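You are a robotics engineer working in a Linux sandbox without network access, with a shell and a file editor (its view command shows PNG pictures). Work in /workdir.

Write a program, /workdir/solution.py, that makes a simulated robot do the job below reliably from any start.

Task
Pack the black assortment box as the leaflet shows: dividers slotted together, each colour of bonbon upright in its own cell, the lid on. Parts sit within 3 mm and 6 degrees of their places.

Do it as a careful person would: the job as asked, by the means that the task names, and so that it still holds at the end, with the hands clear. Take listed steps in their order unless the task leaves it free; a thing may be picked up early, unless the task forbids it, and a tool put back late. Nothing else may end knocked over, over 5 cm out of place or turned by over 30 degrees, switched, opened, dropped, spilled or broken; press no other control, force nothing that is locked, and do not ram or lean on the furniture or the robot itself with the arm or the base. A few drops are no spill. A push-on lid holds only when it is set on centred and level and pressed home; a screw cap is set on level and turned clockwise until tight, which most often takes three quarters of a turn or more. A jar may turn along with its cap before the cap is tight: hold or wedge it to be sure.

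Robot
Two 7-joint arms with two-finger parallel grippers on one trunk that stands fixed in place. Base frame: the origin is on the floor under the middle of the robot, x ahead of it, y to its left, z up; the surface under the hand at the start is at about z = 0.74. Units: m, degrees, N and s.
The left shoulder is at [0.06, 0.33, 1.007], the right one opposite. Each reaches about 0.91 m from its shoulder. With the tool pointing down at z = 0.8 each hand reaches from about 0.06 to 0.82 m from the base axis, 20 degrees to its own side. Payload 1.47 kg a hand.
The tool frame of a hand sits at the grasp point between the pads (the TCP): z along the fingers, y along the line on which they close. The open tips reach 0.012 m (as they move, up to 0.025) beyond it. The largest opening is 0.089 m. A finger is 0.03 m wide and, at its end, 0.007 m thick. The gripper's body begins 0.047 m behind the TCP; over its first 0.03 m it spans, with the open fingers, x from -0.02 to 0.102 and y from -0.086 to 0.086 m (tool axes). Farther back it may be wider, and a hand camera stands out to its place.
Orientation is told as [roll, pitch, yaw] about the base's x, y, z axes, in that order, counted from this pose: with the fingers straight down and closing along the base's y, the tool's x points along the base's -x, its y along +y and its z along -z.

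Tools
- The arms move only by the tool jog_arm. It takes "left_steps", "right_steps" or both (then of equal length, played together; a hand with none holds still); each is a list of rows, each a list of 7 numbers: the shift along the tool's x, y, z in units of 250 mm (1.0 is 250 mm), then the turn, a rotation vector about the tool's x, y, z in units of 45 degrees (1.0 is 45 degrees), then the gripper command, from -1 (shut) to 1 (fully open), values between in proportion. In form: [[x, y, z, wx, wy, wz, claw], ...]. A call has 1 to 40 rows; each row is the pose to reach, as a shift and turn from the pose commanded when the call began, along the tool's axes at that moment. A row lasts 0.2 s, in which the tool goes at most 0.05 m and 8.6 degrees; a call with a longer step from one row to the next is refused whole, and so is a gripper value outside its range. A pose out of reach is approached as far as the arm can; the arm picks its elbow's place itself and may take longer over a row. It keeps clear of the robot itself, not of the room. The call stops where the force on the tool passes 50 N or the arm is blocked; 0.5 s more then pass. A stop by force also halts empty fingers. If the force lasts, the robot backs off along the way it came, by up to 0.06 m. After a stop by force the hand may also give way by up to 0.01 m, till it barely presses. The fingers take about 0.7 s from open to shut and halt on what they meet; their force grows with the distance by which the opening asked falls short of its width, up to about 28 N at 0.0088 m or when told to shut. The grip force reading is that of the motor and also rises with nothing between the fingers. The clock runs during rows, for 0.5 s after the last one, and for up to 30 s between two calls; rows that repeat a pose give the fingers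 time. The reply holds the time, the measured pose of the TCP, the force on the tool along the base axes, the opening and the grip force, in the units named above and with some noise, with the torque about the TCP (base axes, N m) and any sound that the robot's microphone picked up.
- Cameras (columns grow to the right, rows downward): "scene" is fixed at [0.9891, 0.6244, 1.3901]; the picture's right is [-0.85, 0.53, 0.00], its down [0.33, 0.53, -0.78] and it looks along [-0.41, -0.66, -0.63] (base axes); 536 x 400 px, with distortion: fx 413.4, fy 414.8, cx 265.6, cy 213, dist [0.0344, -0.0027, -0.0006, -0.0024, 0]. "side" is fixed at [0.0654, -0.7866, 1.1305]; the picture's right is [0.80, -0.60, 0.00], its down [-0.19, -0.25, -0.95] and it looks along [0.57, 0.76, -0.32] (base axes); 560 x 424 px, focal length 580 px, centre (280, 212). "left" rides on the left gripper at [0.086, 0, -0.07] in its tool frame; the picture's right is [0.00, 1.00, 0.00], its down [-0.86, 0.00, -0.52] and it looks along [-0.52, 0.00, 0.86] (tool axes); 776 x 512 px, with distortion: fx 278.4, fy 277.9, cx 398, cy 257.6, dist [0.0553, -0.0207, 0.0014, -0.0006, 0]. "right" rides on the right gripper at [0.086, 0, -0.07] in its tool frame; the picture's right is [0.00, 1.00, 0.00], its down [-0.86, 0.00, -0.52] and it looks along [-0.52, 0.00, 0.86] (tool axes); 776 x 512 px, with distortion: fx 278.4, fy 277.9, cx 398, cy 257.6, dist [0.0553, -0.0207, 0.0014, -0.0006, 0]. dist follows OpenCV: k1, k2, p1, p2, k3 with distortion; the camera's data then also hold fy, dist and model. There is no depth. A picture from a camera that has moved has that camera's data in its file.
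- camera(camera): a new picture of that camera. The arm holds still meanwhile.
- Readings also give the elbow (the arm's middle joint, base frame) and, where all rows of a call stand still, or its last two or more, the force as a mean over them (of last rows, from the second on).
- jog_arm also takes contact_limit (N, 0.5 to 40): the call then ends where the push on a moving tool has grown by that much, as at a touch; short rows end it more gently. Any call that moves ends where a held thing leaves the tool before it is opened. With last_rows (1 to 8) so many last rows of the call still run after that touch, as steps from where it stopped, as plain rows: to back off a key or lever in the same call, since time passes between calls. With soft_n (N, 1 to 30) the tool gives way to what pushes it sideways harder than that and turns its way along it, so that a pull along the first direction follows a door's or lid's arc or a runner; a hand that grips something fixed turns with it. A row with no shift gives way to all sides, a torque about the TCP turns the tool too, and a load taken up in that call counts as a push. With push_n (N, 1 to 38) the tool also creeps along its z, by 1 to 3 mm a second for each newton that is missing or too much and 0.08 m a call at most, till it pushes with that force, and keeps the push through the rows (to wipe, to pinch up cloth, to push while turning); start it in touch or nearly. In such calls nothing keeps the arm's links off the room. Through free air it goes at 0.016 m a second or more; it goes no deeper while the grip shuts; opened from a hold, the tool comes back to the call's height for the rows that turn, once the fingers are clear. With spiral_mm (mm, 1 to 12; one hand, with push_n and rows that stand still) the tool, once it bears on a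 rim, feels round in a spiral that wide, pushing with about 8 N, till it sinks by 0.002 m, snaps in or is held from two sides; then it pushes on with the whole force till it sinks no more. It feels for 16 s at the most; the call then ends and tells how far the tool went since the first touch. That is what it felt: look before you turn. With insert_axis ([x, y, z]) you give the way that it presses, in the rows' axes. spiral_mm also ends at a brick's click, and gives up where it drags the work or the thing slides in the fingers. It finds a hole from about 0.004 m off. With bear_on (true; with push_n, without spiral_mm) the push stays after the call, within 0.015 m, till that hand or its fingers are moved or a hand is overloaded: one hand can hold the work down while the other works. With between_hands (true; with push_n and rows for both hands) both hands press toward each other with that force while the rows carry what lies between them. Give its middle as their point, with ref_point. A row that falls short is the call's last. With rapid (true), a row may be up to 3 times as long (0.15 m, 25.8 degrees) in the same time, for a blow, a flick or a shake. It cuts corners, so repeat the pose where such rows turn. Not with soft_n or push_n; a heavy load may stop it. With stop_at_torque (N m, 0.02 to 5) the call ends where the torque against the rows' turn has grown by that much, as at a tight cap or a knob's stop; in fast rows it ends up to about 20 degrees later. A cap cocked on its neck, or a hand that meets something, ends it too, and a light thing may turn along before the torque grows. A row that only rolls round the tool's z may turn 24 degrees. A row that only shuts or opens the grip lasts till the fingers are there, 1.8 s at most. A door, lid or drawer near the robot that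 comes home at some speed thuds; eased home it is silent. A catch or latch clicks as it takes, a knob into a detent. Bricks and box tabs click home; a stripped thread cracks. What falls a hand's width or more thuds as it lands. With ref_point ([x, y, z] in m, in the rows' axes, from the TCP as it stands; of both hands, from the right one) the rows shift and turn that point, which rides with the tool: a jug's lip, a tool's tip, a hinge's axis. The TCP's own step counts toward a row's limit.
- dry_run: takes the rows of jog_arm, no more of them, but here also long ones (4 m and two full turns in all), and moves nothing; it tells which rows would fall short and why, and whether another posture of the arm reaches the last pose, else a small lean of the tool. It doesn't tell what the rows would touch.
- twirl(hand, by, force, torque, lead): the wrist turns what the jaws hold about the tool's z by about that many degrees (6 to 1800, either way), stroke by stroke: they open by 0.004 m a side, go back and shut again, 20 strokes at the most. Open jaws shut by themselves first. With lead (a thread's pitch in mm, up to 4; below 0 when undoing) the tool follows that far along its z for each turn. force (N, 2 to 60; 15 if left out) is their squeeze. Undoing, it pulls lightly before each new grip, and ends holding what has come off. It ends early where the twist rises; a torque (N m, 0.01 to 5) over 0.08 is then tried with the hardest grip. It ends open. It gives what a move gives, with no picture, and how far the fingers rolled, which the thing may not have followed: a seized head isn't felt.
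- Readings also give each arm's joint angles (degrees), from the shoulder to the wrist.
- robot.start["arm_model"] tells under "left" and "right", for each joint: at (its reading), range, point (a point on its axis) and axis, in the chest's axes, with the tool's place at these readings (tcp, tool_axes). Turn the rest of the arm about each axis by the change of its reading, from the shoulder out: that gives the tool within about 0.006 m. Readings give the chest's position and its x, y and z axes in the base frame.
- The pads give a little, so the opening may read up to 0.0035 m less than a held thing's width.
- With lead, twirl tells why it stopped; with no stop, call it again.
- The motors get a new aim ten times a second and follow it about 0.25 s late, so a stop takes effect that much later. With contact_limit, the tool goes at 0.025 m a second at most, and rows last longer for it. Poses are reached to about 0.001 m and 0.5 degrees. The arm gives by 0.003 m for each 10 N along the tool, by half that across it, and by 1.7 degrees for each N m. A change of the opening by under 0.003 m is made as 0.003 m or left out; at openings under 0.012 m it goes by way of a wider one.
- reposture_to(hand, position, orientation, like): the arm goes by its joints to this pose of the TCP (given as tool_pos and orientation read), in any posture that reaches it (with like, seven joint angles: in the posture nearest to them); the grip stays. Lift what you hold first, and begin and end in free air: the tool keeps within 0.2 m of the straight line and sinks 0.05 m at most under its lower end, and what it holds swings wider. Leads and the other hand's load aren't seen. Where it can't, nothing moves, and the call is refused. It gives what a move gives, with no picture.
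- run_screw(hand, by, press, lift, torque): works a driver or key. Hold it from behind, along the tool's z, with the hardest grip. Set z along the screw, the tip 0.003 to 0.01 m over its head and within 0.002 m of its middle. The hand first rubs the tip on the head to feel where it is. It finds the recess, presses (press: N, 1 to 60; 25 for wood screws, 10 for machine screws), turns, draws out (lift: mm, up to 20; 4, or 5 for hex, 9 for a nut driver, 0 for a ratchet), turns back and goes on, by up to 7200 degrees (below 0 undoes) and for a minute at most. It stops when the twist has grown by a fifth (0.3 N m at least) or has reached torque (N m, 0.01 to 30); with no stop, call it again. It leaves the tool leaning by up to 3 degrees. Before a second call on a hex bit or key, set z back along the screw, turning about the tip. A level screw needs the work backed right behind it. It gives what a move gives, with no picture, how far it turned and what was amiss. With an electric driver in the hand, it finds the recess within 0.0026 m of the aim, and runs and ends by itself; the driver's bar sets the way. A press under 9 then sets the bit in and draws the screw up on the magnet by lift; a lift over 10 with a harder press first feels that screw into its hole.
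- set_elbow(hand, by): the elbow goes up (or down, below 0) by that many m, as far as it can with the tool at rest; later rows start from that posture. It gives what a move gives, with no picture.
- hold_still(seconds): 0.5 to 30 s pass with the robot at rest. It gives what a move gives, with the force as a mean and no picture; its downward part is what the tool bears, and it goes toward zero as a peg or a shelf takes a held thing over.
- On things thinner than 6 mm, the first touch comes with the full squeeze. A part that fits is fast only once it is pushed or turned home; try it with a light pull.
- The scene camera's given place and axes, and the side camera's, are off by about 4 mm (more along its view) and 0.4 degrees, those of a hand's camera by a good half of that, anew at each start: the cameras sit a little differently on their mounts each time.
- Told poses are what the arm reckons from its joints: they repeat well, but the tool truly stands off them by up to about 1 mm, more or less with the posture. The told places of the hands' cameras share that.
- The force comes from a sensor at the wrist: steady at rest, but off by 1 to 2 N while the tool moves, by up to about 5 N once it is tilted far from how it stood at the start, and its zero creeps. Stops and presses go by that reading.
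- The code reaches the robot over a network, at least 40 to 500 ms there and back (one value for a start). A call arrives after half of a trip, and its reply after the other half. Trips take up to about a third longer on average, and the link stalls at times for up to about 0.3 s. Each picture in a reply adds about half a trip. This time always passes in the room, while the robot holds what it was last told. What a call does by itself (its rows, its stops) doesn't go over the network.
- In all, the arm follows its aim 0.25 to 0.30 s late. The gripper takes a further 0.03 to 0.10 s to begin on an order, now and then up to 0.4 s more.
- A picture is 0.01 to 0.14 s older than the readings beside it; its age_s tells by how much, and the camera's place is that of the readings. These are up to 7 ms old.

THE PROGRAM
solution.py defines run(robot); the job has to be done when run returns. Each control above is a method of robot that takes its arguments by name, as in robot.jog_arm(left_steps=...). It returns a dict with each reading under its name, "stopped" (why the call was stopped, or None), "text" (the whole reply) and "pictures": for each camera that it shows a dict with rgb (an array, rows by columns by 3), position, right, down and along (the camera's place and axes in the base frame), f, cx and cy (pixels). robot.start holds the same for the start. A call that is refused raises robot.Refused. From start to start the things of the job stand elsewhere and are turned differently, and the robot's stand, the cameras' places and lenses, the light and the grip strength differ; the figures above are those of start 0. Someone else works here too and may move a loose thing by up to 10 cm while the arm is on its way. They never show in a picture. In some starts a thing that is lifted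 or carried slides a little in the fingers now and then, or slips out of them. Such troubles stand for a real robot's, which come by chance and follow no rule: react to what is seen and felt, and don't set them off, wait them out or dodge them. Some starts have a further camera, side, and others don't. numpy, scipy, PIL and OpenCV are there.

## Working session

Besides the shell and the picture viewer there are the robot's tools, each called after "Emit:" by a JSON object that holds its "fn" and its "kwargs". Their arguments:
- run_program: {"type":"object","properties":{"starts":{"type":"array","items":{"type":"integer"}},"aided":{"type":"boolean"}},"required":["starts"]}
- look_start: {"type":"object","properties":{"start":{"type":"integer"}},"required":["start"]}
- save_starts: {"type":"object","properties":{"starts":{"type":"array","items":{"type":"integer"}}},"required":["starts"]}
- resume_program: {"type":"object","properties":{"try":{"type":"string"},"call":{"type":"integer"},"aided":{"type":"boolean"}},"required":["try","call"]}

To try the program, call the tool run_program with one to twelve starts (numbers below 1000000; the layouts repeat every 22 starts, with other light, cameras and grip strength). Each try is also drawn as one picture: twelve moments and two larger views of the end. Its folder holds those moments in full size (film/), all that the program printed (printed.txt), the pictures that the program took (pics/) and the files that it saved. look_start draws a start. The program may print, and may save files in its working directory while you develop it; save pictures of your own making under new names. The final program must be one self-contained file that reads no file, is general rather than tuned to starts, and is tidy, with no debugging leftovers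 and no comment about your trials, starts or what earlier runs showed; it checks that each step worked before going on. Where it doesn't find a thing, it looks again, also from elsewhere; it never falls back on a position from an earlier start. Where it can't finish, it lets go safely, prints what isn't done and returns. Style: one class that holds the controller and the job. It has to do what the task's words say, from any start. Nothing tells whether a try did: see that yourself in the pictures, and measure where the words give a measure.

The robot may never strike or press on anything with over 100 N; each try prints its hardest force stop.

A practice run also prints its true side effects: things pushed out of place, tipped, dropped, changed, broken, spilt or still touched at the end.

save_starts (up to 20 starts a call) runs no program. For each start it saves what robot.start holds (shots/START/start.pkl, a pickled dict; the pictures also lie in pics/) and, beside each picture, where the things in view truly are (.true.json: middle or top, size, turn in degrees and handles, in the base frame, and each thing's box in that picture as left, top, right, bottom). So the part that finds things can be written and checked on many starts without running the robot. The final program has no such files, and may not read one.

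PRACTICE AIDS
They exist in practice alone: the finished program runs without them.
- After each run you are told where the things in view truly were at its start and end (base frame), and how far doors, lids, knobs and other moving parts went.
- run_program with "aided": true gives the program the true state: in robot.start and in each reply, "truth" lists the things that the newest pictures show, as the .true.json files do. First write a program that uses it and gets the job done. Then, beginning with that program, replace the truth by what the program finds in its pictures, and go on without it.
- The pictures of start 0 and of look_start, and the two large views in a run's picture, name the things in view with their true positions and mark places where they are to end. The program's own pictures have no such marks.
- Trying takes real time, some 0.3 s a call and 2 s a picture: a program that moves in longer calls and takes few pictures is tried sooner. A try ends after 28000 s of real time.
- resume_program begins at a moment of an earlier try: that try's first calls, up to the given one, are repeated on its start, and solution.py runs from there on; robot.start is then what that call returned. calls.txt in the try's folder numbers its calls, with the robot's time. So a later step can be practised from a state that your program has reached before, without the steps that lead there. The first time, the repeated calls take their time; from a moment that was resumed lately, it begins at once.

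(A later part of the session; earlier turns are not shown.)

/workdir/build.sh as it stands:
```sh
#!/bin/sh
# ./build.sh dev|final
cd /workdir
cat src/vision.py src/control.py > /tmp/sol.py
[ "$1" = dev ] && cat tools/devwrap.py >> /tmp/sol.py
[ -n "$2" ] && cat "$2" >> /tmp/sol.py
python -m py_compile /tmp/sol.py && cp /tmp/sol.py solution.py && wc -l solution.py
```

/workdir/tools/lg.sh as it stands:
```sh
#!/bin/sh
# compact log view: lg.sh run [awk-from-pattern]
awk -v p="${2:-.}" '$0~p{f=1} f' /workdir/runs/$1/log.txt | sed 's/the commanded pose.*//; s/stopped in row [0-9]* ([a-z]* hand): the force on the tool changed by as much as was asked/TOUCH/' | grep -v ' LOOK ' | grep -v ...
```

```bash
cd /workdir && tools/lg.sh 045_start81 | cut -c1-200 | grep -E 'PLAN|close_on|hand_over|!!|take [lr] ' | head -100
```

```text
   !! start_afresh long divider left
   !! search long divider
   PLAN long divider [565 73 742] lean 90 left yaw -176 tilt -0 cost 3.54 crowd 3.72 room 0.105 twist 30 spare 0.120
10 t72 take l [600.7 65.2 770.0] e[-0.3 -0.0 0.3]0.6 F[0.1 -0.3 -0.1] g27.9/0.1 q[50 -29 14]
12 t73 take/close_on/settle l [600.8 65.0 770.1] e[-0.1 -0.0 1.2]0.1 F[0.0 0.3 2.3] g27.9/0.0 q[50 -29 14]
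13 t74 take/close_on/settle l [600.9 64.9 770.0] e[-0.1 -0.1 1.8]0.2 F[-0.8 0.3 4.0] g27.6/0.1 q[50 -29 14]
14 t75 take/close_on/settle l [600.9 64.3 770.0] e[-0.2 -0.8 2.5]0.2 F[-1.5 0.3 5.1] g27.9/0.2 q[50 -29 14]
15 t76 take/close_on/settle l [600.9 64.3 770.0] e[-0.2 -1.2 3.2]0.3 F[-2.4 0.1 5.6] g27.9/0.7 q[50 -29 14]
16 t78 take/close_on l [600.8 65.3 770.1] e[-0.2 0.3 7.2]0.5 F[-0.9 0.2 1.4] g27.6/0.0 q[50 -29 14] TOUCH; 
17 t78 take/close_on l [600.8 65.3 770.2] e[-0.0 0.0 1.3]0.3 F[-0.2 0.3 3.1] g27.9/0.5 q[50 -29 14]
18 t80 take/close_on/set_gap l [600.7 64.1 770.2] e[-0.1 -1.2 1.3]0.5 F[0.5 -2.3 3.5] g19.5/0.9 q[50 -29 14]
   !! take failed long divider
   PLAN long divider [564 74 741] lean 90 left yaw -176 tilt 0 cost 3.86 crowd 4.03 room 0.093 twist 29 spare 0.113
23 t86 take l [614.2 66.1 770.3] e[-0.1 0.2 0.6]0.5 F[-1.1 0.6 2.6] g27.9/0.2 q[48 -28 14]
25 t88 take/close_on/settle l [614.7 66.0 769.9] e[0.3 0.0 1.3]0.1 F[-0.6 1.2 2.7] g27.9/0.1 q[47 -28 14]
26 t88 take/close_on/settle l [614.6 66.3 769.9] e[0.4 0.4 2.1]0.1 F[-0.6 0.7 3.3] g27.9/0.3 q[47 -28 14]
27 t89 take/close_on/settle l [614.6 64.9 770.0] e[0.5 -0.8 3.0]0.2 F[-1.3 0.5 4.6] g28.5/0.3 q[47 -28 14]
28 t90 take/close_on/settle l [614.6 65.3 770.1] e[0.2 -0.7 1.5]0.1 F[-0.7 0.7 3.9] g27.9/0.1 q[47 -28 14]
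29 t92 take/close_on l [614.6 65.6 769.9] e[0.2 -0.4 7.3]0.0 F[-0.1 0.9 0.9] g27.9/0.2 q[47 -28 14] TOUCH; 
30 t92 take/close_on l [614.5 65.9 769.9] e[-0.1 0.3 1.2]0.1 F[0.7 -0.7 1.7] g28.5/0.1 q[47 -28 14]
31 t94 take/close_on/set_gap l [614.6 67.0 768.0] e[0.0 1.4 -0.7]0.5 F[0.0 2.7 -0.6] g19.2/0.1 q[47 -28 14]
   !! take failed long divider
   PLAN long divider [564 74 741] lean 90 left yaw -176 tilt 0 cost 4.39 crowd 3.60 room 0.125 twist 31 spare 0.139
36 t101 take l [582.4 65.1 770.0] e[-0.0 1.2 0.7]0.3 F[0.3 0.0 0.0] g27.9/0.1 q[50 -27 16] TOUCH; 
   !! take failed long divider
   PLAN long divider [564 74 741] lean 90 left yaw -176 tilt 0 cost 7.29 crowd 7.48 room 0.105 twist 30 spare 0.123
42 t108 take l [602.1 65.4 770.0] e[0.9 -0.4 0.6]0.3 F[0.6 0.1 1.3] g27.9/0.2 q[47 -25 15]
44 t110 take/close_on l [601.0 65.5 770.2] e[-1.1 0.0 5.6]0.8 F[0.1 1.2 0.5] g27.9/0.0 q[47 -25 15] TOUCH; 
45 t110 take/close_on l [601.8 65.0 769.8] e[0.8 -0.5 0.8]0.1 F[-1.3 0.0 2.2] g28.5/0.1 q[47 -25 15]
46 t112 take/close_on/set_gap l [601.7 63.9 770.2] e[0.7 -1.6 1.2]0.4 F[-1.0 -1.3 2.4] g19.5/0.7 q[47 -25 15]
   !! take failed long divider
   PLAN long divider [565 74 742] lean 90 left yaw -176 tilt 1 cost 6.78 crowd 6.95 room 0.093 twist 29 spare 0.114
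51 t118 take l [614.3 65.7 770.5] e[0.3 -0.2 0.6]0.5 F[0.2 0.4 0.9] g27.6/0.1 q[46 -25 16]
53 t119 take/close_on/settle l [614.3 65.7 770.2] e[0.4 -0.2 1.6]0.2 F[-1.4 0.8 2.9] g27.6/0.0 q[45 -24 16]
54 t120 take/close_on/settle l [614.4 65.7 770.2] e[0.5 -0.2 1.6]0.2 F[-1.3 0.9 2.9] g27.6/0.0 q[45 -24 16]
55 t121 take/close_on/settle l [614.4 65.7 770.2] e[0.5 -0.2 1.6]0.2 F[-1.3 0.9 3.1] g27.6/0.0 q[45 -24 16]
56 t122 take/close_on/settle l [614.4 65.7 770.2] e[0.5 -0.2 1.6]0.2 F[-1.5 0.8 3.0] g27.6/0.2 q[45 -24 16]
57 t123 take/close_on l [614.3 65.6 770.2] e[0.3 -0.3 7.6]0.2 F[-0.5 0.1 0.0] g27.6/0.0 q[45 -24 16] TOUCH; 
58 t124 take/close_on l [614.3 65.6 770.2] e[-0.0 0.0 1.2]0.1 F[-0.9 0.5 1.7] g27.6/0.1 q[45 -24 16]
59 t125 take/close_on/set_gap l [614.3 64.5 770.5] e[-0.0 -1.1 1.5]0.2 F[-0.4 -1.3 2.4] g18.9/0.8 q[45 -24 16]
   !! take failed long divider
   PLAN long divider [563 74 740] lean 90 left yaw -176 tilt 0 cost 7.88 crowd 7.09 room 0.125 twist 31 spare 0.140
64 t132 take l [582.4 64.0 770.0] e[-0.0 -0.4 1.1]0.2 F[-1.2 0.4 1.8] g27.6/0.1 q[47 -24 18]
66 t134 take/close_on/settle l [582.4 63.9 770.0] e[-0.3 -0.1 1.7]0.2 F[-2.0 0.5 3.8] g27.6/0.1 q[47 -24 17]
67 t134 take/close_on/settle l [582.4 63.9 770.0] e[-0.3 -0.1 1.7]0.2 F[-1.8 0.5 3.9] g27.6/0.0 q[47 -23 17]
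68 t135 take/close_on/settle l [582.4 63.9 770.0] e[-0.3 -0.1 1.7]0.2 F[-1.8 0.7 4.0] g27.6/0.0 q[47 -23 17]
69 t136 take/close_on/settle l [582.4 63.9 770.0] e[-0.3 -0.1 1.7]0.2 F[-2.0 0.4 4.0] g27.6/0.0 q[47 -23 17]
70 t137 take/close_on l [582.4 64.0 770.1] e[-0.3 -0.0 7.8]0.1 F[-0.1 0.7 0.3] g27.6/0.0 q[47 -24 18] TOUCH; 
71 t138 take/close_on l [582.4 64.1 770.0] e[-0.0 0.1 1.1]0.1 F[-0.8 1.1 1.9] g27.6/0.2 q[47 -24 18]
72 t139 take/close_on/set_gap l [582.6 62.8 770.2] e[0.2 -1.2 1.3]0.3 F[-0.1 -0.9 1.9] g19.2/0.9 q[47 -23 17]
   !! take failed long divider
   PLAN long divider [564 74 740] lean 90 left yaw -176 tilt 0 cost 8.71 crowd 8.93 room 0.192 twist 34 spare 0.196
77 t146 take l [515.6 59.3 783.6] e[0.2 -0.6 14.4]0.1 F[-0.2 0.3 -0.5] g27.9/0.2 q[53 -23 22] TOUCH; 
   !! take failed long divider
   PLAN long divider [565 74 741] lean 90 left yaw -176 tilt -0 cost 7.04 crowd 6.26 room 0.140 twist 31 spare 0.151
83 t154 take l [565.2 62.7 769.7] e[0.2 0.1 0.3]0.3 F[-0.1 0.7 -0.1] g27.9/0.0 q[47 -21 20]
85 t155 take/close_on/settle l [565.2 62.5 768.0] e[0.3 -0.3 0.2]0.3 F[-0.2 0.6 -0.2] g27.9/0.1 q[47 -21 20]
86 t157 take/close_on l [565.5 62.5 765.1] e[0.6 -0.3 3.3]0.3 F[0.0 0.7 0.2] g27.9/0.1 q[47 -21 20] TOUCH; 
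87 t158 take/close_on l [565.5 62.5 765.1] e[0.0 -0.0 1.2]0.1 F[-0.7 0.8 2.2] g27.9/0.0 q[47 -21 20]
88 t159 take/close_on/set_gap l [565.1 62.7 765.3] e[-0.4 0.2 1.4]0.2 F[-0.1 -0.1 1.8] g22.0/17.6 q[46 -21 19]
   !! hand_over
89 t160 hand_over l [565.0 63.0 776.1] e[-0.5 0.5 0.2]0.1 F[0.1 0.4 -0.6] g22.0/16.7 q[47 -21 20]
   !! start_afresh long divider left
   !! set_down
   !! search long divider
   PLAN long divider [433 53 740] lean 90 left yaw 62 tilt -0 cost 0.73 crowd 0.95 room 0.301 twist -88 spare 0.275
100 t184 take l [447.5 102.6 768.8] e[-0.4 0.4 -0.4]0.2 F[0.2 0.3 -0.5] g28.5/0.0 q[36 -5 -90]
102 t186 take/close_on l [447.6 102.0 765.3] e[-0.1 0.5 2.1]0.2 F[-0.2 0.3 0.2] g28.5/0.2 q[36 -5 -89] TOUCH; 
103 t187 take/close_on l [447.8 102.0 765.3] e[0.2 -0.0 1.2]0.1 F[-0.9 0.7 2.3] g28.5/0.1 q[36 -5 -89]
104 t188 take/close_on/set_gap l [447.7 101.8 765.6] e[0.1 -0.2 1.5]0.2 F[-0.3 0.7 3.0] g22.0/16.9 q[36 -5 -90]
   !! hand_over
105 t190 hand_over l [447.1 102.1 775.4] e[-0.5 0.2 -0.7]0.2 F[0.4 0.7 -0.7] g22.0/17.2 q[36 -5 -89]
106 t196 hand_over/travel l [460.5 15.3 860.5] e[0.5 0.3 0.5]0.2 F[0.2 0.4 0.0] g22.0/17.7 q[29 -2 -33]
   PLAN long divider [511 6 836] lean 45 right yaw -180 tilt 0 cost -0.32 crowd 0.00 room 0.216 twist -14 spare 0.252
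107 t201 hand_over/take/travel r [510.9 -54.2 895.5] e[0.3 0.2 -0.4]0.2 F[1.2 -0.3 0.2] g19.5/0.0 q[73 -60 -33]
109 t204 hand_over/take r [510.3 -18.5 861.1] e[0.4 -0.1 0.5]0.3 F[1.1 -0.3 0.8] g19.5/0.2 q[71 -54 -35]
111 t206 hand_over/take/close_on/set_gap r [510.0 -18.6 861.0] e[-0.0 -0.2 0.2]0.2 F[1.0 -0.4 0.7] g2.5/24.2 q[71 -54 -35]
112 t207 hand_over/let_go/set_gap l [460.6 15.2 860.4] e[0.5 0.1 0.3]0.1 F[0.3 0.8 -0.5] g33.5/0.1 q[29 -2 -33]
113 t208 hand_over/let_go l [459.9 47.4 891.7] e[-0.2 0.5 -0.3]0.1 F[0.3 0.1 0.3] g33.5/0.0 q[26 -4 -30]
114 t212 hand_over/rest l [379.9 460.2 979.4] e[-0.1 0.2 -0.6]0.1 F[0.5 0.7 0.0] g33.5/0.1 q[-1 -18 -14]
123 !! REPOSTURE right [23.0, -32.4, -38.3, 137.8, -20.9, 70.0, -3.0] None
```

```bash
cd /workdir && ./build.sh final && awk 'length>120' solution.py | wc -l && grep -n "^class \|open(\|pickle\|print(" solution.py && python3 -m pyflakes solution.py 2>/dev/null; python3 -c "import solution"; cp solution.py /workdir/tools/final_046.py
```

```text
1471 solution.py
0
765:class Packer:
1463:            print(f'Stopped: {trouble}. Not done: ' + ', '.join(name for name, _ in STEPS[len(self.done):]) + '.')
```

Emit:
{"fn": "run_program", "kwargs": {"starts": [111,112,113,114,115,116,117,118,119,120,121,122]}}

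```text
start 111: the program ran to its end; ended at 321 s after 148 calls; force stops 0; side effects: none; picture: runs/046_start111/film.png
truly, at the start (base frame, m): long divider middle [0.687, 0.258, 0.755], turned -103.0 degrees; short divider middle [0.609, 0.275, 0.755], turned -103.0 degrees; short divider middle [0.648, 0.267, 0.755], turned -103.0 degrees; lemon bonbon middle [0.506, 0.022, 0.753], turned 22.0 degrees; espresso bonbon middle [0.644, -0.179, 0.761], turned 162.0 degrees; cherry bonbon middle [0.451, -0.099, 0.753], turned 120.0 degrees; apricot bonbon middle [0.761, -0.155, 0.753], turned -21.0 degrees; coconut bonbon middle [0.758, 0.052, 0.753], turned -107.0 degrees; lime bonbon middle [0.607, -0.287, 0.761], turned -103.0 degrees; clear gift lid middle [0.835, 0.293, 0.766], turned -64.0 degrees; rose bonbon middle [0.596, -0.189, 0.761], turned -86.0 degrees; divider holder middle [0.648, 0.267, 0.746], turned -103.0 degrees; assortment box middle [0.653, 0.06, 0.751], turned -90.0 degrees; marble slab middle [0.629, -0.214, 0.744], turned -86.0 degrees; blueberry bonbon middle [0.661, -0.239, 0.761], turned -86.0 degrees
truly, at the end (base frame, m): long divider middle [0.654, 0.058, 0.757], turned 90.0 degrees; short divider middle [0.654, 0.079, 0.757], turned 0.0 degrees; short divider middle [0.654, 0.037, 0.757], turned -180.0 degrees; lemon bonbon middle [0.675, 0.016, 0.759], turned -93.0 degrees; espresso bonbon middle [0.633, 0.016, 0.759], turned 129.0 degrees; cherry bonbon middle [0.675, 0.101, 0.759], turned -26.0 degrees; apricot bonbon middle [0.632, 0.059, 0.759], turned -22.0 degrees; coconut bonbon middle [0.632, 0.099, 0.759], turned -104.0 degrees; lime bonbon middle [0.675, 0.058, 0.759], turned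 -11.0 degrees; clear gift lid middle [0.655, 0.059, 0.772], turned -90.0 degrees; divider holder middle [0.647, 0.267, 0.746], turned -103.0 degrees; rose bonbon middle [0.596, -0.189, 0.761], turned -86.0 degrees; blueberry bonbon middle [0.661, -0.239, 0.761], turned -86.0 degrees; marble slab middle [0.629, -0.214, 0.744], turned -86.0 degrees

start 112: the program ran to its end; ended at 391 s after 186 calls; force stops 0; side effects: none; picture: runs/046_start112/film.png
truly, at the start (base frame, m): long divider middle [0.637, 0.268, 0.755], turned -75.0 degrees; short divider middle [0.559, 0.247, 0.755], turned -75.0 degrees; short divider middle [0.598, 0.258, 0.755], turned -75.0 degrees; lemon bonbon middle [0.471, -0.175, 0.753], turned 144.0 degrees; espresso bonbon middle [0.415, 0.019, 0.753], turned -165.0 degrees; cherry bonbon middle [0.677, -0.39, 0.753], turned -46.0 degrees; apricot bonbon middle [0.69, -0.147, 0.761], turned -61.0 degrees; coconut bonbon middle [0.768, 0.077, 0.753], turned 175.0 degrees; lime bonbon middle [0.739, -0.332, 0.753], turned -60.0 degrees; clear gift lid middle [0.822, 0.342, 0.766], turned -113.0 degrees; divider holder middle [0.598, 0.258, 0.746], turned -75.0 degrees; assortment box middle [0.653, 0.06, 0.751], turned -90.0 degrees; rose bonbon middle [0.607, -0.177, 0.761], turned -89.0 degrees; marble slab middle [0.638, -0.203, 0.744], turned -89.0 degrees
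truly, at the end (base frame, m): long divider middle [0.654, 0.059, 0.757], turned -90.0 degrees; short divider middle [0.655, 0.08, 0.757], turned 0.0 degrees; short divider middle [0.654, 0.038, 0.757], turned 0.0 degrees; lemon bonbon middle [0.675, 0.018, 0.759], turned 113.0 degrees; espresso bonbon middle [0.633, 0.017, 0.759], turned 51.0 degrees; cherry bonbon middle [0.676, 0.1, 0.759], turned 15.0 degrees; apricot bonbon middle [0.633, 0.059, 0.759], turned -122.0 degrees; coconut bonbon middle [0.633, 0.102, 0.759], turned 171.0 degrees; lime bonbon middle [0.675, 0.058, 0.759], turned -29.0 degrees; clear gift lid middle [0.655, 0.058, 0.772], turned -90.0 degrees; divider holder middle [0.598, 0.258, 0.746], turned -75.0 degrees; rose bonbon middle [0.607, -0.177, 0.761], turned -89.0 degrees; blueberry bonbon middle [0.669, -0.23, 0.761], turned -89.0 degrees; marble slab middle [0.638, -0.203, 0.744], turned -89.0 degrees

start 113: the program ran to its end; ended at 480 s after 213 calls; force stops 0; side effects: none; picture: runs/046_start113/film.png
truly, at the start (base frame, m): long divider middle [0.588, 0.276, 0.755], turned -103.0 degrees; short divider middle [0.51, 0.293, 0.755], turned -103.0 degrees; short divider middle [0.549, 0.285, 0.755], turned -103.0 degrees; lemon bonbon middle [0.783, -0.102, 0.753], turned 72.0 degrees; espresso bonbon middle [0.584, -0.09, 0.761], turned 138.0 degrees; cherry bonbon middle [0.672, -0.054, 0.753], turned -100.0 degrees; apricot bonbon middle [0.499, -0.317, 0.753], turned 23.0 degrees; coconut bonbon middle [0.561, -0.218, 0.757], turned -105.0 degrees; lime bonbon middle [0.428, 0.004, 0.753], turned 35.0 degrees; clear gift lid middle [0.804, 0.277, 0.766], turned -112.0 degrees; divider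 holder middle [0.549, 0.285, 0.746], turned -103.0 degrees; rose bonbon middle [0.602, -0.158, 0.761], turned -90.0 degrees; marble slab middle [0.633, -0.185, 0.744], turned -90.0 degrees; blueberry bonbon middle [0.664, -0.212, 0.761], turned -90.0 degrees; assortment box middle [0.653, 0.06, 0.751], turned -90.0 degrees
truly, at the end (base frame, m): long divider middle [0.654, 0.058, 0.757], turned 90.0 degrees; short divider middle [0.654, 0.08, 0.757], turned 180.0 degrees; short divider middle [0.654, 0.037, 0.757], turned 180.0 degrees; lemon bonbon middle [0.676, 0.015, 0.759], turned 43.0 degrees; espresso bonbon middle [0.633, 0.016, 0.759], turned 133.0 degrees; cherry bonbon middle [0.674, 0.1, 0.759], turned -161.0 degrees; apricot bonbon middle [0.633, 0.059, 0.759], turned -128.0 degrees; coconut bonbon middle [0.632, 0.1, 0.759], turned -73.0 degrees; lime bonbon middle [0.675, 0.057, 0.759], turned -144.0 degrees; clear gift lid middle [0.654, 0.058, 0.772], turned -90.0 degrees; divider holder middle [0.549, 0.285, 0.746], turned -103.0 degrees; rose bonbon middle [0.602, -0.158, 0.761], turned -90.0 degrees; blueberry bonbon middle [0.664, -0.212, 0.761], turned -90.0 degrees; marble slab middle [0.633, -0.185, 0.744], turned -90.0 degrees

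start 114: the program ran to its end; ended at 321 s after 150 calls; force stops 0; side effects: none; picture: runs/046_start114/film.png
truly, at the start (base frame, m): long divider middle [0.625, 0.169, 0.755], turned -103.0 degrees; short divider middle [0.547, 0.187, 0.755], turned -103.0 degrees; short divider middle [0.586, 0.178, 0.755], turned -103.0 degrees; lemon bonbon middle [0.717, -0.04, 0.753], turned -49.0 degrees; espresso bonbon middle [0.489, 0.002, 0.753], turned 165.0 degrees; cherry bonbon middle [0.421, -0.117, 0.753], turned -171.0 degrees; apricot bonbon middle [0.436, -0.193, 0.753], turned 14.0 degrees; coconut bonbon middle [0.72, -0.188, 0.753], turned -122.0 degrees; lime bonbon middle [0.611, -0.478, 0.753], turned -111.0 degrees; clear gift lid middle [0.775, 0.239, 0.766], turned -160.0 degrees; rose bonbon middle [0.552, -0.258, 0.761], turned -90.0 degrees; divider holder middle [0.586, 0.178, 0.746], turned -103.0 degrees; marble slab middle [0.583, -0.285, 0.744], turned -90.0 degrees; blueberry bonbon middle [0.614, -0.312, 0.761], turned -90.0 degrees; assortment box middle [0.603, -0.04, 0.751], turned -90.0 degrees
truly, at the end (base frame, m): long divider middle [0.604, -0.04, 0.757], turned -90.0 degrees; short divider middle [0.604, -0.019, 0.757], turned 180.0 degrees; short divider middle [0.604, -0.061, 0.757], turned 0.0 degrees; lemon bonbon middle [0.627, -0.082, 0.759], turned -85.0 degrees; espresso bonbon middle [0.582, -0.082, 0.759], turned -142.0 degrees; cherry bonbon middle [0.625, 0.001, 0.759], turned -27.0 degrees; apricot bonbon middle [0.583, -0.04, 0.759], turned 74.0 degrees; coconut bonbon middle [0.583, 0.002, 0.759], turned -155.0 degrees; lime bonbon middle [0.625, -0.04, 0.759], turned -28.0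 degrees; clear gift lid middle [0.605, -0.041, 0.772], turned 90.0 degrees; rose bonbon middle [0.552, -0.258, 0.761], turned -90.0 degrees; blueberry bonbon middle [0.614, -0.312, 0.761], turned -90.0 degrees; marble slab middle [0.583, -0.285, 0.744], turned -90.0 degrees; divider holder middle [0.585, 0.178, 0.746], turned -103.0 degrees

start 115: the program ran to its end; ended at 343 s after 186 calls; force stops 0; side effects: none; picture: runs/046_start115/film.png
truly, at the start (base frame, m): long divider middle [0.59, 0.277, 0.755], turned -107.0 degrees; short divider middle [0.514, 0.301, 0.755], turned -107.0 degrees; short divider middle [0.552, 0.289, 0.755], turned -107.0 degrees; lemon bonbon middle [0.4, -0.178, 0.753], turned -110.0 degrees; espresso bonbon middle [0.747, -0.127, 0.753], turned 64.0 degrees; cherry bonbon middle [0.499, -0.112, 0.753], turned 136.0 degrees; apricot bonbon middle [0.494, 0.146, 0.753], turned 38.0 degrees; coconut bonbon middle [0.797, -0.349, 0.753], turned 94.0 degrees; lime bonbon middle [0.543, 0.085, 0.753], turned -59.0 degrees; clear gift lid middle [0.738, 0.366, 0.766], turned -68.0 degrees; rose bonbon middle [0.602, -0.158, 0.761], turned -90.0 degrees; marble slab middle [0.633, -0.185, 0.744], turned -90.0 degrees; blueberry bonbon middle [0.664, -0.212, 0.761], turned -90.0 degrees; assortment box middle [0.653, 0.06, 0.751], turned -90.0 degrees; divider holder middle [0.552, 0.289, 0.746], turned -107.0 degrees
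truly, at the end (base frame, m): long divider middle [0.654, 0.059, 0.757], turned 90.0 degrees; short divider middle [0.654, 0.038, 0.757], turned 0.0 degrees; short divider middle [0.654, 0.08, 0.757], turned 180.0 degrees; lemon bonbon middle [0.674, 0.018, 0.759], turned -78.0 degrees; espresso bonbon middle [0.633, 0.016, 0.759], turned 63.0 degrees; cherry bonbon middle [0.674, 0.102, 0.759], turned 77.0 degrees; apricot bonbon middle [0.633, 0.058, 0.759], turned 130.0 degrees; coconut bonbon middle [0.633, 0.1, 0.759], turned 6.0 degrees; lime bonbon middle [0.674, 0.059, 0.759], turned -116.0 degrees; clear gift lid middle [0.655, 0.058, 0.772], turned -90.0 degrees; divider holder middle [0.543, 0.292, 0.746], turned -107.0 degrees; rose bonbon middle [0.602, -0.158, 0.761], turned -90.0 degrees; blueberry bonbon middle [0.664, -0.212, 0.761], turned -90.0 degrees; marble slab middle [0.633, -0.185, 0.744], turned -90.0 degrees

start 116: the program ran to its end; ended at 351 s after 210 calls; force stops 0; side effects: none; picture: runs/046_start116/film.png
truly, at the start (base frame, m): long divider middle [0.63, 0.314, 0.755], turned -64.0 degrees; short divider middle [0.558, 0.279, 0.755], turned -64.0 degrees; short divider middle [0.594, 0.297, 0.755], turned -64.0 degrees; lemon bonbon middle [0.449, 0.051, 0.753], turned -3.0 degrees; espresso bonbon middle [0.717, -0.012, 0.753], turned 5.0 degrees; cherry bonbon middle [0.486, -0.274, 0.753], turned -96.0 degrees; apricot bonbon middle [0.502, 0.07, 0.753], turned -78.0 degrees; coconut bonbon middle [0.493, -0.127, 0.753], turned -7.0 degrees; lime bonbon middle [0.704, -0.228, 0.753], turned 164.0 degrees; clear gift lid middle [0.843, 0.292, 0.766], turned 168.0 degrees; rose bonbon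 middle [0.552, -0.108, 0.761], turned -90.0 degrees; marble slab middle [0.583, -0.135, 0.744], turned -90.0 degrees; blueberry bonbon middle [0.614, -0.162, 0.761], turned -90.0 degrees; assortment box middle [0.603, 0.11, 0.751], turned -90.0 degrees; divider holder middle [0.594, 0.297, 0.746], turned -64.0 degrees
truly, at the end (base frame, m): long divider middle [0.603, 0.109, 0.757], turned -90.0 degrees; short divider middle [0.602, 0.13, 0.757], turned 0.0 degrees; short divider middle [0.602, 0.088, 0.757], turned 0.0 degrees; lemon bonbon middle [0.624, 0.067, 0.759], turned -93.0 degrees; espresso bonbon middle [0.582, 0.068, 0.759], turned -25.0 degrees; cherry bonbon middle [0.622, 0.151, 0.759], turned -95.0 degrees; apricot bonbon middle [0.582, 0.11, 0.759], turned -46.0 degrees; coconut bonbon middle [0.581, 0.152, 0.759], turned -95.0 degrees; lime bonbon middle [0.624, 0.109, 0.759], turned -159.0 degrees; clear gift lid middle [0.602, 0.108, 0.772], turned 90.0 degrees; divider holder middle [0.594, 0.297, 0.746], turned -64.0 degrees; blueberry bonbon middle [0.614, -0.162, 0.76], turned -90.0 degrees; leaflet middle [0.623, -0.198, 0.795], turned -72.0 degrees; rose bonbon middle [0.552, -0.108, 0.761], turned -90.0 degrees

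start 117: the program ran to its end; ended at 351 s after 172 calls; force stops 0; side effects: none; picture: runs/046_start117/film.png
truly, at the start (base frame, m): long divider middle [0.624, 0.286, 0.755], turned -67.0 degrees; short divider middle [0.551, 0.255, 0.755], turned -67.0 degrees; short divider middle [0.588, 0.27, 0.755], turned -67.0 degrees; lemon bonbon middle [0.755, 0.077, 0.753], turned -164.0 degrees; espresso bonbon middle [0.533, 0.083, 0.753], turned 156.0 degrees; cherry bonbon middle [0.425, -0.193, 0.753], turned 94.0 degrees; apricot bonbon middle [0.731, -0.206, 0.753], turned -22.0 degrees; coconut bonbon middle [0.493, -0.07, 0.753], turned -168.0 degrees; lime bonbon middle [0.562, -0.324, 0.753], turned -142.0 degrees; clear gift lid middle [0.826, 0.349, 0.766], turned 27.0 degrees; divider holder middle [0.588, 0.27, 0.746], turned -67.0 degrees; rose bonbon middle [0.602, -0.158, 0.761], turned -90.0 degrees; assortment box middle [0.653, 0.06, 0.751], turned -90.0 degrees; marble slab middle [0.633, -0.185, 0.744], turned -90.0 degrees; blueberry bonbon middle [0.664, -0.212, 0.761], turned -90.0 degrees
truly, at the end (base frame, m): long divider middle [0.654, 0.059, 0.757], turned -90.0 degrees; short divider middle [0.654, 0.08, 0.757], turned 0.0 degrees; short divider middle [0.653, 0.038, 0.757], turned 0.0 degrees; lemon bonbon middle [0.676, 0.017, 0.759], turned -135.0 degrees; espresso bonbon middle [0.633, 0.017, 0.759], turned -120.0 degrees; cherry bonbon middle [0.675, 0.101, 0.759], turned 128.0 degrees; apricot bonbon middle [0.632, 0.06, 0.759], turned 73.0 degrees; coconut bonbon middle [0.633, 0.101, 0.759], turned 136.0 degrees; lime bonbon middle [0.674, 0.06, 0.759], turned -147.0 degrees; clear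 gift lid middle [0.655, 0.059, 0.772], turned -90.0 degrees; divider holder middle [0.588, 0.271, 0.746], turned -67.0 degrees; rose bonbon middle [0.602, -0.158, 0.761], turned -90.0 degrees; blueberry bonbon middle [0.664, -0.212, 0.761], turned -90.0 degrees; marble slab middle [0.633, -0.185, 0.744], turned -90.0 degrees

start 118: the program ran to its end; ended at 399 s after 217 calls; force stops 0; side effects: none; picture: runs/046_start118/film.png
truly, at the start (base frame, m): long divider middle [0.633, 0.353, 0.755], turned -98.0 degrees; short divider middle [0.554, 0.363, 0.755], turned -98.0 degrees; short divider middle [0.594, 0.358, 0.755], turned -98.0 degrees; lemon bonbon middle [0.493, 0.047, 0.753], turned -103.0 degrees; espresso bonbon middle [0.525, -0.015, 0.761], turned 157.0 degrees; cherry bonbon middle [0.687, -0.215, 0.753], turned -73.0 degrees; apricot bonbon middle [0.708, 0.142, 0.753], turned -175.0 degrees; coconut bonbon middle [0.614, 0.241, 0.753], turned 132.0 degrees; lime bonbon middle [0.583, -0.289, 0.753], turned 155.0 degrees; clear gift lid middle [0.791, 0.323, 0.766], turned -162.0 degrees; divider holder middle [0.594, 0.358, 0.746], turned -98.0 degrees; assortment box middle [0.603, 0.11, 0.751], turned -90.0 degrees; rose bonbon middle [0.518, -0.092, 0.761], turned -101.0 degrees; marble slab middle [0.543, -0.124, 0.744], turned -101.0 degrees; blueberry bonbon middle [0.569, -0.157, 0.761], turned -101.0 degrees
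truly, at the end (base frame, m): long divider middle [0.604, 0.109, 0.757], turned 90.0 degrees; short divider middle [0.605, 0.088, 0.757], turned 0.0 degrees; short divider middle [0.604, 0.13, 0.757], turned 180.0 degrees; lemon bonbon middle [0.626, 0.066, 0.759], turned -106.0 degrees; espresso bonbon middle [0.584, 0.068, 0.759], turned -139.0 degrees; cherry bonbon middle [0.625, 0.151, 0.759], turned -6.0 degrees; apricot bonbon middle [0.584, 0.109, 0.759], turned -174.0 degrees; coconut bonbon middle [0.584, 0.15, 0.759], turned 133.0 degrees; lime bonbon middle [0.624, 0.11, 0.759], turned -109.0 degrees; clear gift lid middle [0.605, 0.108, 0.772], turned 90.0 degrees; divider holder middle [0.598, 0.358, 0.746], turned -98.0 degrees; blueberry bonbon middle [0.569, -0.157, 0.761], turned -101.0 degrees; marble slab middle [0.543, -0.124, 0.744], turned -101.0 degrees

start 119: the program ran to its end; ended at 296 s after 170 calls; force stops 0; side effects: none; picture: runs/046_start119/film.png
truly, at the start (base frame, m): long divider middle [0.565, 0.235, 0.755], turned -85.0 degrees; short divider middle [0.486, 0.227, 0.755], turned -85.0 degrees; short divider middle [0.525, 0.231, 0.755], turned -85.0 degrees; lemon bonbon middle [0.467, -0.291, 0.753], turned -29.0 degrees; espresso bonbon middle [0.726, -0.37, 0.753], turned -112.0 degrees; cherry bonbon middle [0.492, -0.084, 0.753], turned 40.0 degrees; apricot bonbon middle [0.57, -0.288, 0.761], turned -124.0 degrees; coconut bonbon middle [0.712, -0.295, 0.753], turned -11.0 degrees; lime bonbon middle [0.648, -0.392, 0.753], turned -48.0 degrees; clear gift lid middle [0.732, 0.296, 0.766], turned -116.0 degrees; rose bonbon middle [0.572, -0.173, 0.761], turned -86.0 degrees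; divider holder middle [0.525, 0.231, 0.746], turned -85.0 degrees; assortment box middle [0.603, 0.01, 0.751], turned -90.0 degrees; marble slab middle [0.605, -0.197, 0.744], turned -86.0 degrees; blueberry bonbon middle [0.637, -0.222, 0.761], turned -86.0 degrees
truly, at the end (base frame, m): long divider middle [0.604, 0.009, 0.757], turned -90.0 degrees; short divider middle [0.604, 0.03, 0.757], turned 0.0 degrees; short divider middle [0.604, -0.013, 0.757], turned 0.0 degrees; lemon bonbon middle [0.626, -0.034, 0.759], turned 145.0 degrees; espresso bonbon middle [0.582, -0.033, 0.759], turned 76.0 degrees; cherry bonbon middle [0.624, 0.049, 0.759], turned -165.0 degrees; apricot bonbon middle [0.583, 0.009, 0.759], turned 29.0 degrees; coconut bonbon middle [0.583, 0.051, 0.759], turned -74.0 degrees; lime bonbon middle [0.625, 0.008, 0.759], turned 10.0 degrees; clear gift lid middle [0.605, 0.008, 0.772], turned 90.0 degrees; divider holder middle [0.524, 0.231, 0.746], turned -84.0 degrees; rose bonbon middle [0.572, -0.173, 0.761], turned -86.0 degrees; blueberry bonbon middle [0.637, -0.222, 0.761], turned -86.0 degrees; marble slab middle [0.605, -0.197, 0.744], turned -86.0 degrees

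start 120: the program ran to its end; ended at 376 s after 175 calls; force stops 0; side effects: none; picture: runs/046_start120/film.png
truly, at the start (base frame, m): long divider middle [0.577, 0.128, 0.755], turned -77.0 degrees; short divider middle [0.499, 0.11, 0.755], turned -77.0 degrees; short divider middle [0.538, 0.119, 0.755], turned -77.0 degrees; lemon bonbon middle [0.714, -0.261, 0.753], turned -68.0 degrees; espresso bonbon middle [0.455, -0.119, 0.753], turned 135.0 degrees; cherry bonbon middle [0.701, -0.189, 0.753], turned -68.0 degrees; apricot bonbon middle [0.673, -0.326, 0.753], turned 118.0 degrees; coconut bonbon middle [0.624, -0.561, 0.753], turned 118.0 degrees; lime bonbon middle [0.698, -0.456, 0.753], turned -131.0 degrees; clear gift lid middle [0.704, 0.206, 0.766], turned -112.0 degrees; divider holder middle [0.538, 0.119, 0.746], turned -77.0 degrees; rose bonbon middle [0.552, -0.308, 0.761], turned -90.0 degrees; assortment box middle [0.603, -0.09, 0.751], turned -90.0 degrees; marble slab middle [0.583, -0.335, 0.744], turned -90.0 degrees; blueberry bonbon middle [0.614, -0.362, 0.761], turned -90.0 degrees
truly, at the end (base frame, m): long divider middle [0.604, -0.089, 0.757], turned -90.0 degrees; short divider middle [0.604, -0.068, 0.757], turned 180.0 degrees; short divider middle [0.604, -0.11, 0.757], turned 180.0 degrees; lemon bonbon middle [0.625, -0.131, 0.759], turned -98.0 degrees; espresso bonbon middle [0.583, -0.131, 0.759], turned 137.0 degrees; cherry bonbon middle [0.625, -0.047, 0.759], turned 78.0 degrees; apricot bonbon middle [0.583, -0.088, 0.759], turned 59.0 degrees; coconut bonbon middle [0.584, -0.047, 0.759], turned -152.0 degrees; lime bonbon middle [0.626, -0.087, 0.759], turned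 -53.0 degrees; clear gift lid middle [0.605, -0.089, 0.772], turned 90.0 degrees; rose bonbon middle [0.552, -0.308, 0.761], turned -90.0 degrees; marble slab middle [0.583, -0.335, 0.744], turned -90.0 degrees; blueberry bonbon middle [0.614, -0.362, 0.761], turned -90.0 degrees; divider holder middle [0.537, 0.119, 0.746], turned -77.0 degrees

start 121: the program ran to its end; ended at 274 s after 156 calls; force stops 0; side effects: none; picture: runs/046_start121/film.png
truly, at the start (base frame, m): long divider middle [0.643, 0.325, 0.755], turned -75.0 degrees; short divider middle [0.566, 0.303, 0.755], turned -75.0 degrees; short divider middle [0.605, 0.314, 0.755], turned -75.0 degrees; lemon bonbon middle [0.694, -0.148, 0.753], turned -76.0 degrees; espresso bonbon middle [0.693, -0.25, 0.753], turned -50.0 degrees; cherry bonbon middle [0.386, -0.11, 0.753], turned 177.0 degrees; apricot bonbon middle [0.478, 0.116, 0.753], turned 102.0 degrees; coconut bonbon middle [0.373, -0.064, 0.753], turned 12.0 degrees; lime bonbon middle [0.369, 0.094, 0.753], turned 64.0 degrees; clear gift lid middle [0.871, 0.303, 0.766], turned -83.0 degrees; rose bonbon middle [0.552, -0.108, 0.761], turned -90.0 degrees; marble slab middle [0.583, -0.135, 0.744], turned -90.0 degrees; blueberry bonbon middle [0.614, -0.162, 0.761], turned -90.0 degrees; assortment box middle [0.603, 0.11, 0.751], turned -90.0 degrees
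truly, at the end (base frame, m): long divider middle [0.604, 0.109, 0.757], turned -90.0 degrees; short divider middle [0.604, 0.13, 0.757], turned 0.0 degrees; short divider middle [0.604, 0.088, 0.757], turned 0.0 degrees; lemon bonbon middle [0.625, 0.067, 0.759], turned -44.0 degrees; espresso bonbon middle [0.583, 0.066, 0.759], turned -115.0 degrees; cherry bonbon middle [0.625, 0.15, 0.759], turned -94.0 degrees; apricot bonbon middle [0.583, 0.11, 0.759], turned 133.0 degrees; coconut bonbon middle [0.583, 0.151, 0.759], turned 44.0 degrees; lime bonbon middle [0.625, 0.108, 0.759], turned -149.0 degrees; clear gift lid middle [0.605, 0.109, 0.772], turned -90.0 degrees; divider holder middle [0.604, 0.314, 0.746], turned -75.0 degrees; blueberry bonbon middle [0.614, -0.162, 0.761], turned -90.0 degrees; rose bonbon middle [0.552, -0.108, 0.761], turned -90.0 degrees; marble slab middle [0.583, -0.135, 0.744], turned -90.0 degrees

start 122: the program ran to its end; ended at 362 s after 198 calls; force stops 0; side effects: none; picture: runs/046_start122/film.png
truly, at the start (base frame, m): long divider middle [0.579, 0.144, 0.755], turned -79.0 degrees; short divider middle [0.5, 0.13, 0.755], turned -79.0 degrees; short divider middle [0.54, 0.137, 0.755], turned -79.0 degrees; lemon bonbon middle [0.657, -0.474, 0.753], turned -123.0 degrees; espresso bonbon middle [0.734, -0.239, 0.753], turned -59.0 degrees; cherry bonbon middle [0.448, -0.287, 0.753], turned -60.0 degrees; apricot bonbon middle [0.755, -0.046, 0.753], turned -81.0 degrees; coconut bonbon middle [0.491, -0.178, 0.753], turned -162.0 degrees; lime bonbon middle [0.492, -0.086, 0.753], turned -96.0 degrees; clear gift lid middle [0.793, 0.192, 0.766], turned -12.0 degrees;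 rose bonbon middle [0.602, -0.258, 0.761], turned -90.0 degrees; marble slab middle [0.633, -0.285, 0.744], turned -90.0 degrees; blueberry bonbon middle [0.664, -0.312, 0.761], turned -90.0 degrees; divider holder middle [0.54, 0.137, 0.746], turned -79.0 degrees; assortment box middle [0.653, -0.04, 0.751], turned -90.0 degrees
truly, at the end (base frame, m): long divider middle [0.654, -0.04, 0.757], turned -91.0 degrees; short divider middle [0.654, -0.02, 0.757], turned -1.0 degrees; short divider middle [0.653, -0.061, 0.757], turned 180.0 degrees; lemon bonbon middle [0.676, -0.083, 0.759], turned -62.0 degrees; espresso bonbon middle [0.632, -0.082, 0.759], turned -121.0 degrees; cherry bonbon middle [0.676, 0.001, 0.759], turned -119.0 degrees; apricot bonbon middle [0.632, -0.041, 0.759], turned -84.0 degrees; coconut bonbon middle [0.635, 0.003, 0.759], turned -77.0 degrees; lime bonbon middle [0.675, -0.041, 0.759], turned -65.0 degrees; clear gift lid middle [0.654, -0.041, 0.772], turned -90.0 degrees; rose bonbon middle [0.602, -0.258, 0.761], turned -90.0 degrees; marble slab middle [0.633, -0.285, 0.744], turned -90.0 degrees; blueberry bonbon middle [0.664, -0.312, 0.761], turned -90.0 degrees; divider holder middle [0.54, 0.137, 0.746], turned -79.0 degrees
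```

```bash
cd /workdir; cmp solution.py tools/final_046.py && echo same; for d in runs/046_*; do echo "$d printed: [$(cat $d/printed.txt | head -c 300)] $(cmp $d/solution.py solution.py && echo same)"; done; ls runs/046_start111 runs/046_start111/film; head -20 runs/046_start113/calls.txt | cut -c1-200; cat tools/ev.sh
```

```text
same
runs/046_start111 printed: [] same
runs/046_start112 printed: [] same
runs/046_start113 printed: [] same
runs/046_start114 printed: [] same
runs/046_start115 printed: [] same
runs/046_start116 printed: [] same
runs/046_start117 printed: [] same
runs/046_start118 printed: [] same
runs/046_start119 printed: [] same
runs/046_start120 printed: [] same
runs/046_start121 printed: [] same
runs/046_start122 printed: [] same
runs/046_start111:
calls.txt
film
film.png
pics
printed.txt
solution.py

runs/046_start111/film:
00_0s.png
01_21s.png
02_38s.png
03_60s.png
04_80s.png
05_97s.png
06_128s.png
07_160s.png
08_192s.png
09_229s.png
10_276s.png
11_321s.png
1 5.5 s jog_arm
2 5.9 s camera
3 6.6 s camera
4 8.6 s jog_arm
5 9.1 s camera
6 9.8 s camera
7 11.9 s jog_arm
8 12.4 s camera
9 13.0 s camera
10 20.6 s jog_arm
11 25.5 s jog_arm
12 26.0 s camera
13 29.4 s jog_arm
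14 29.8 s camera
15 31.7 s jog_arm
16 38.5 s jog_arm
17 38.9 s camera
18 40.6 s jog_arm
19 45.1 s jog_arm
20 47.0 s jog_arm
#!/bin/sh
# notable lines of a run
/workdir/tools/lg.sh $1 "${2:-.}" | sed 's/go_on.//' | grep -E 'PLAN|!!|== PUT|fallen|stance|FIT study|FIT is_seated|CELL|close_on/set_gap' | cut -c1-165
```

```bash
cd /workdir && cat > /tmp/m.py <<'E'
import numpy as np
# true end positions (mm) from run 046: long, short, short, lemon, espresso, cherry, apricot, coconut, lime, lid ; box at start
R={111:([654,58],[654,79],[654,37],[675,16],[633,16],[675,101],[632,59],[632,99],[675,58],[655,59],[653,60]),
112:([654,59],[655,80],[654,38],[675,18],[633,17],[676,100],[633,59],[633,102],[675,58],[655,58],[653,60]),
113:([654,58],[654,80],[654,37],[676,15],[633,16],[674,100],[633,59],[632,100],[675,57],[654,58],[653,60]),
114:([604,-40],[604,-19],[604,-61],[627,-82],[582,-82],[625,1],[583,-40],[583,2],[625,-40],[605,-41],[603,-40]),
115:([654,59],[654,80],[654,38],[674,18],[633,16],[674,102],[633,58],[633,100],[674,59],[655,58],[653,60]),
116:([603,109],[602,130],[602,88],[624,67],[582,68],[622,151],[582,110],[581,152],[624,109],[602,108],[603,110]),
117:([654,59],[654,80],[653,38],[676,17],[633,17],[675,101],[632,60],[633,101],[674,60],[655,59],[653,60]),
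118:([604,109],[604,130],[605,88],[626,66],[584,68],[625,151],[584,109],[584,150],[624,110],[605,108],[603,110]),
119:([604,9],[604,30],[604,-13],[626,-34],[582,-33],[624,49],[583,9],[583,51],[625,8],[605,8],[603,10]),
120:([604,-89],[604,-68],[604,-110],[625,-131],[583,-131],[625,-47],[583,-88],[584,-47],[626,-87],[605,-89],[603,-90]),
121:([604,109],[604,130],[604,88],[625,67],[583,66],[625,150],[583,110],[583,151],[625,108],[605,109],[603,110]),
122:([654,-40],[654,-20],[653,-61],[676,-83],[632,-82],[676,1],[632,-41],[635,3],[675,-41],[654,-41],[653,-40])}
N='long s+ s- lemon espresso cherry apricot coconut lime lid'.split()
S=np.array([(0,0),(0,21),(0,-21),(21,-42),(-21,-42),(21,42),(-21,0),(-21,42),(21,0),(0,0)])
for k,v in R.items():
    v=np.array(v,float);c=v[:3].mean(0)
    d=np.linalg.norm(v[:10]-S-c,axis=1);d0=np.linalg.norm(v[:10]-S-v[10],axis=1)
    print(k,'grid shift',(c-v[10]).round(1),'max vs grid %.1f %s'%(d.max(),N[d.argmax()]),' max vs box start %.1f %s'%(d0.max(),N[d0.argmax()]))
E
python3 /tmp/m.py
```

```text
111 grid shift [ 1. -2.] max vs grid 1.4 apricot  max vs box start 3.0 coconut
112 grid shift [ 1.3 -1. ] max vs grid 1.2 cherry  max vs box start 2.8 cherry
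113 grid shift [ 1.  -1.7] max vs grid 1.7 lemon  max vs box start 3.6 lemon
114 grid shift [1. 0.] max vs grid 2.0 lemon  max vs box start 3.0 lemon
115 grid shift [ 1. -1.] max vs grid 1.4 lemon  max vs box start 2.8 lid
116 grid shift [-0.7 -1. ] max vs grid 1.3 cherry  max vs box start 2.2 cherry
117 grid shift [ 0.7 -1. ] max vs grid 1.3 lemon  max vs box start 2.2 lemon
118 grid shift [ 1.3 -1. ] max vs grid 1.7 lime  max vs box start 2.8 lemon
119 grid shift [ 1.  -1.3] max vs grid 1.9 cherry  max vs box start 3.0 cherry
120 grid shift [1. 1.] max vs grid 2.2 lime  max vs box start 3.6 lime
121 grid shift [ 1. -1.] max vs grid 1.0 espresso  max vs box start 2.2 espresso
122 grid shift [ 0.7 -0.3] max vs grid 2.7 coconut  max vs box start 3.2 coconut
```

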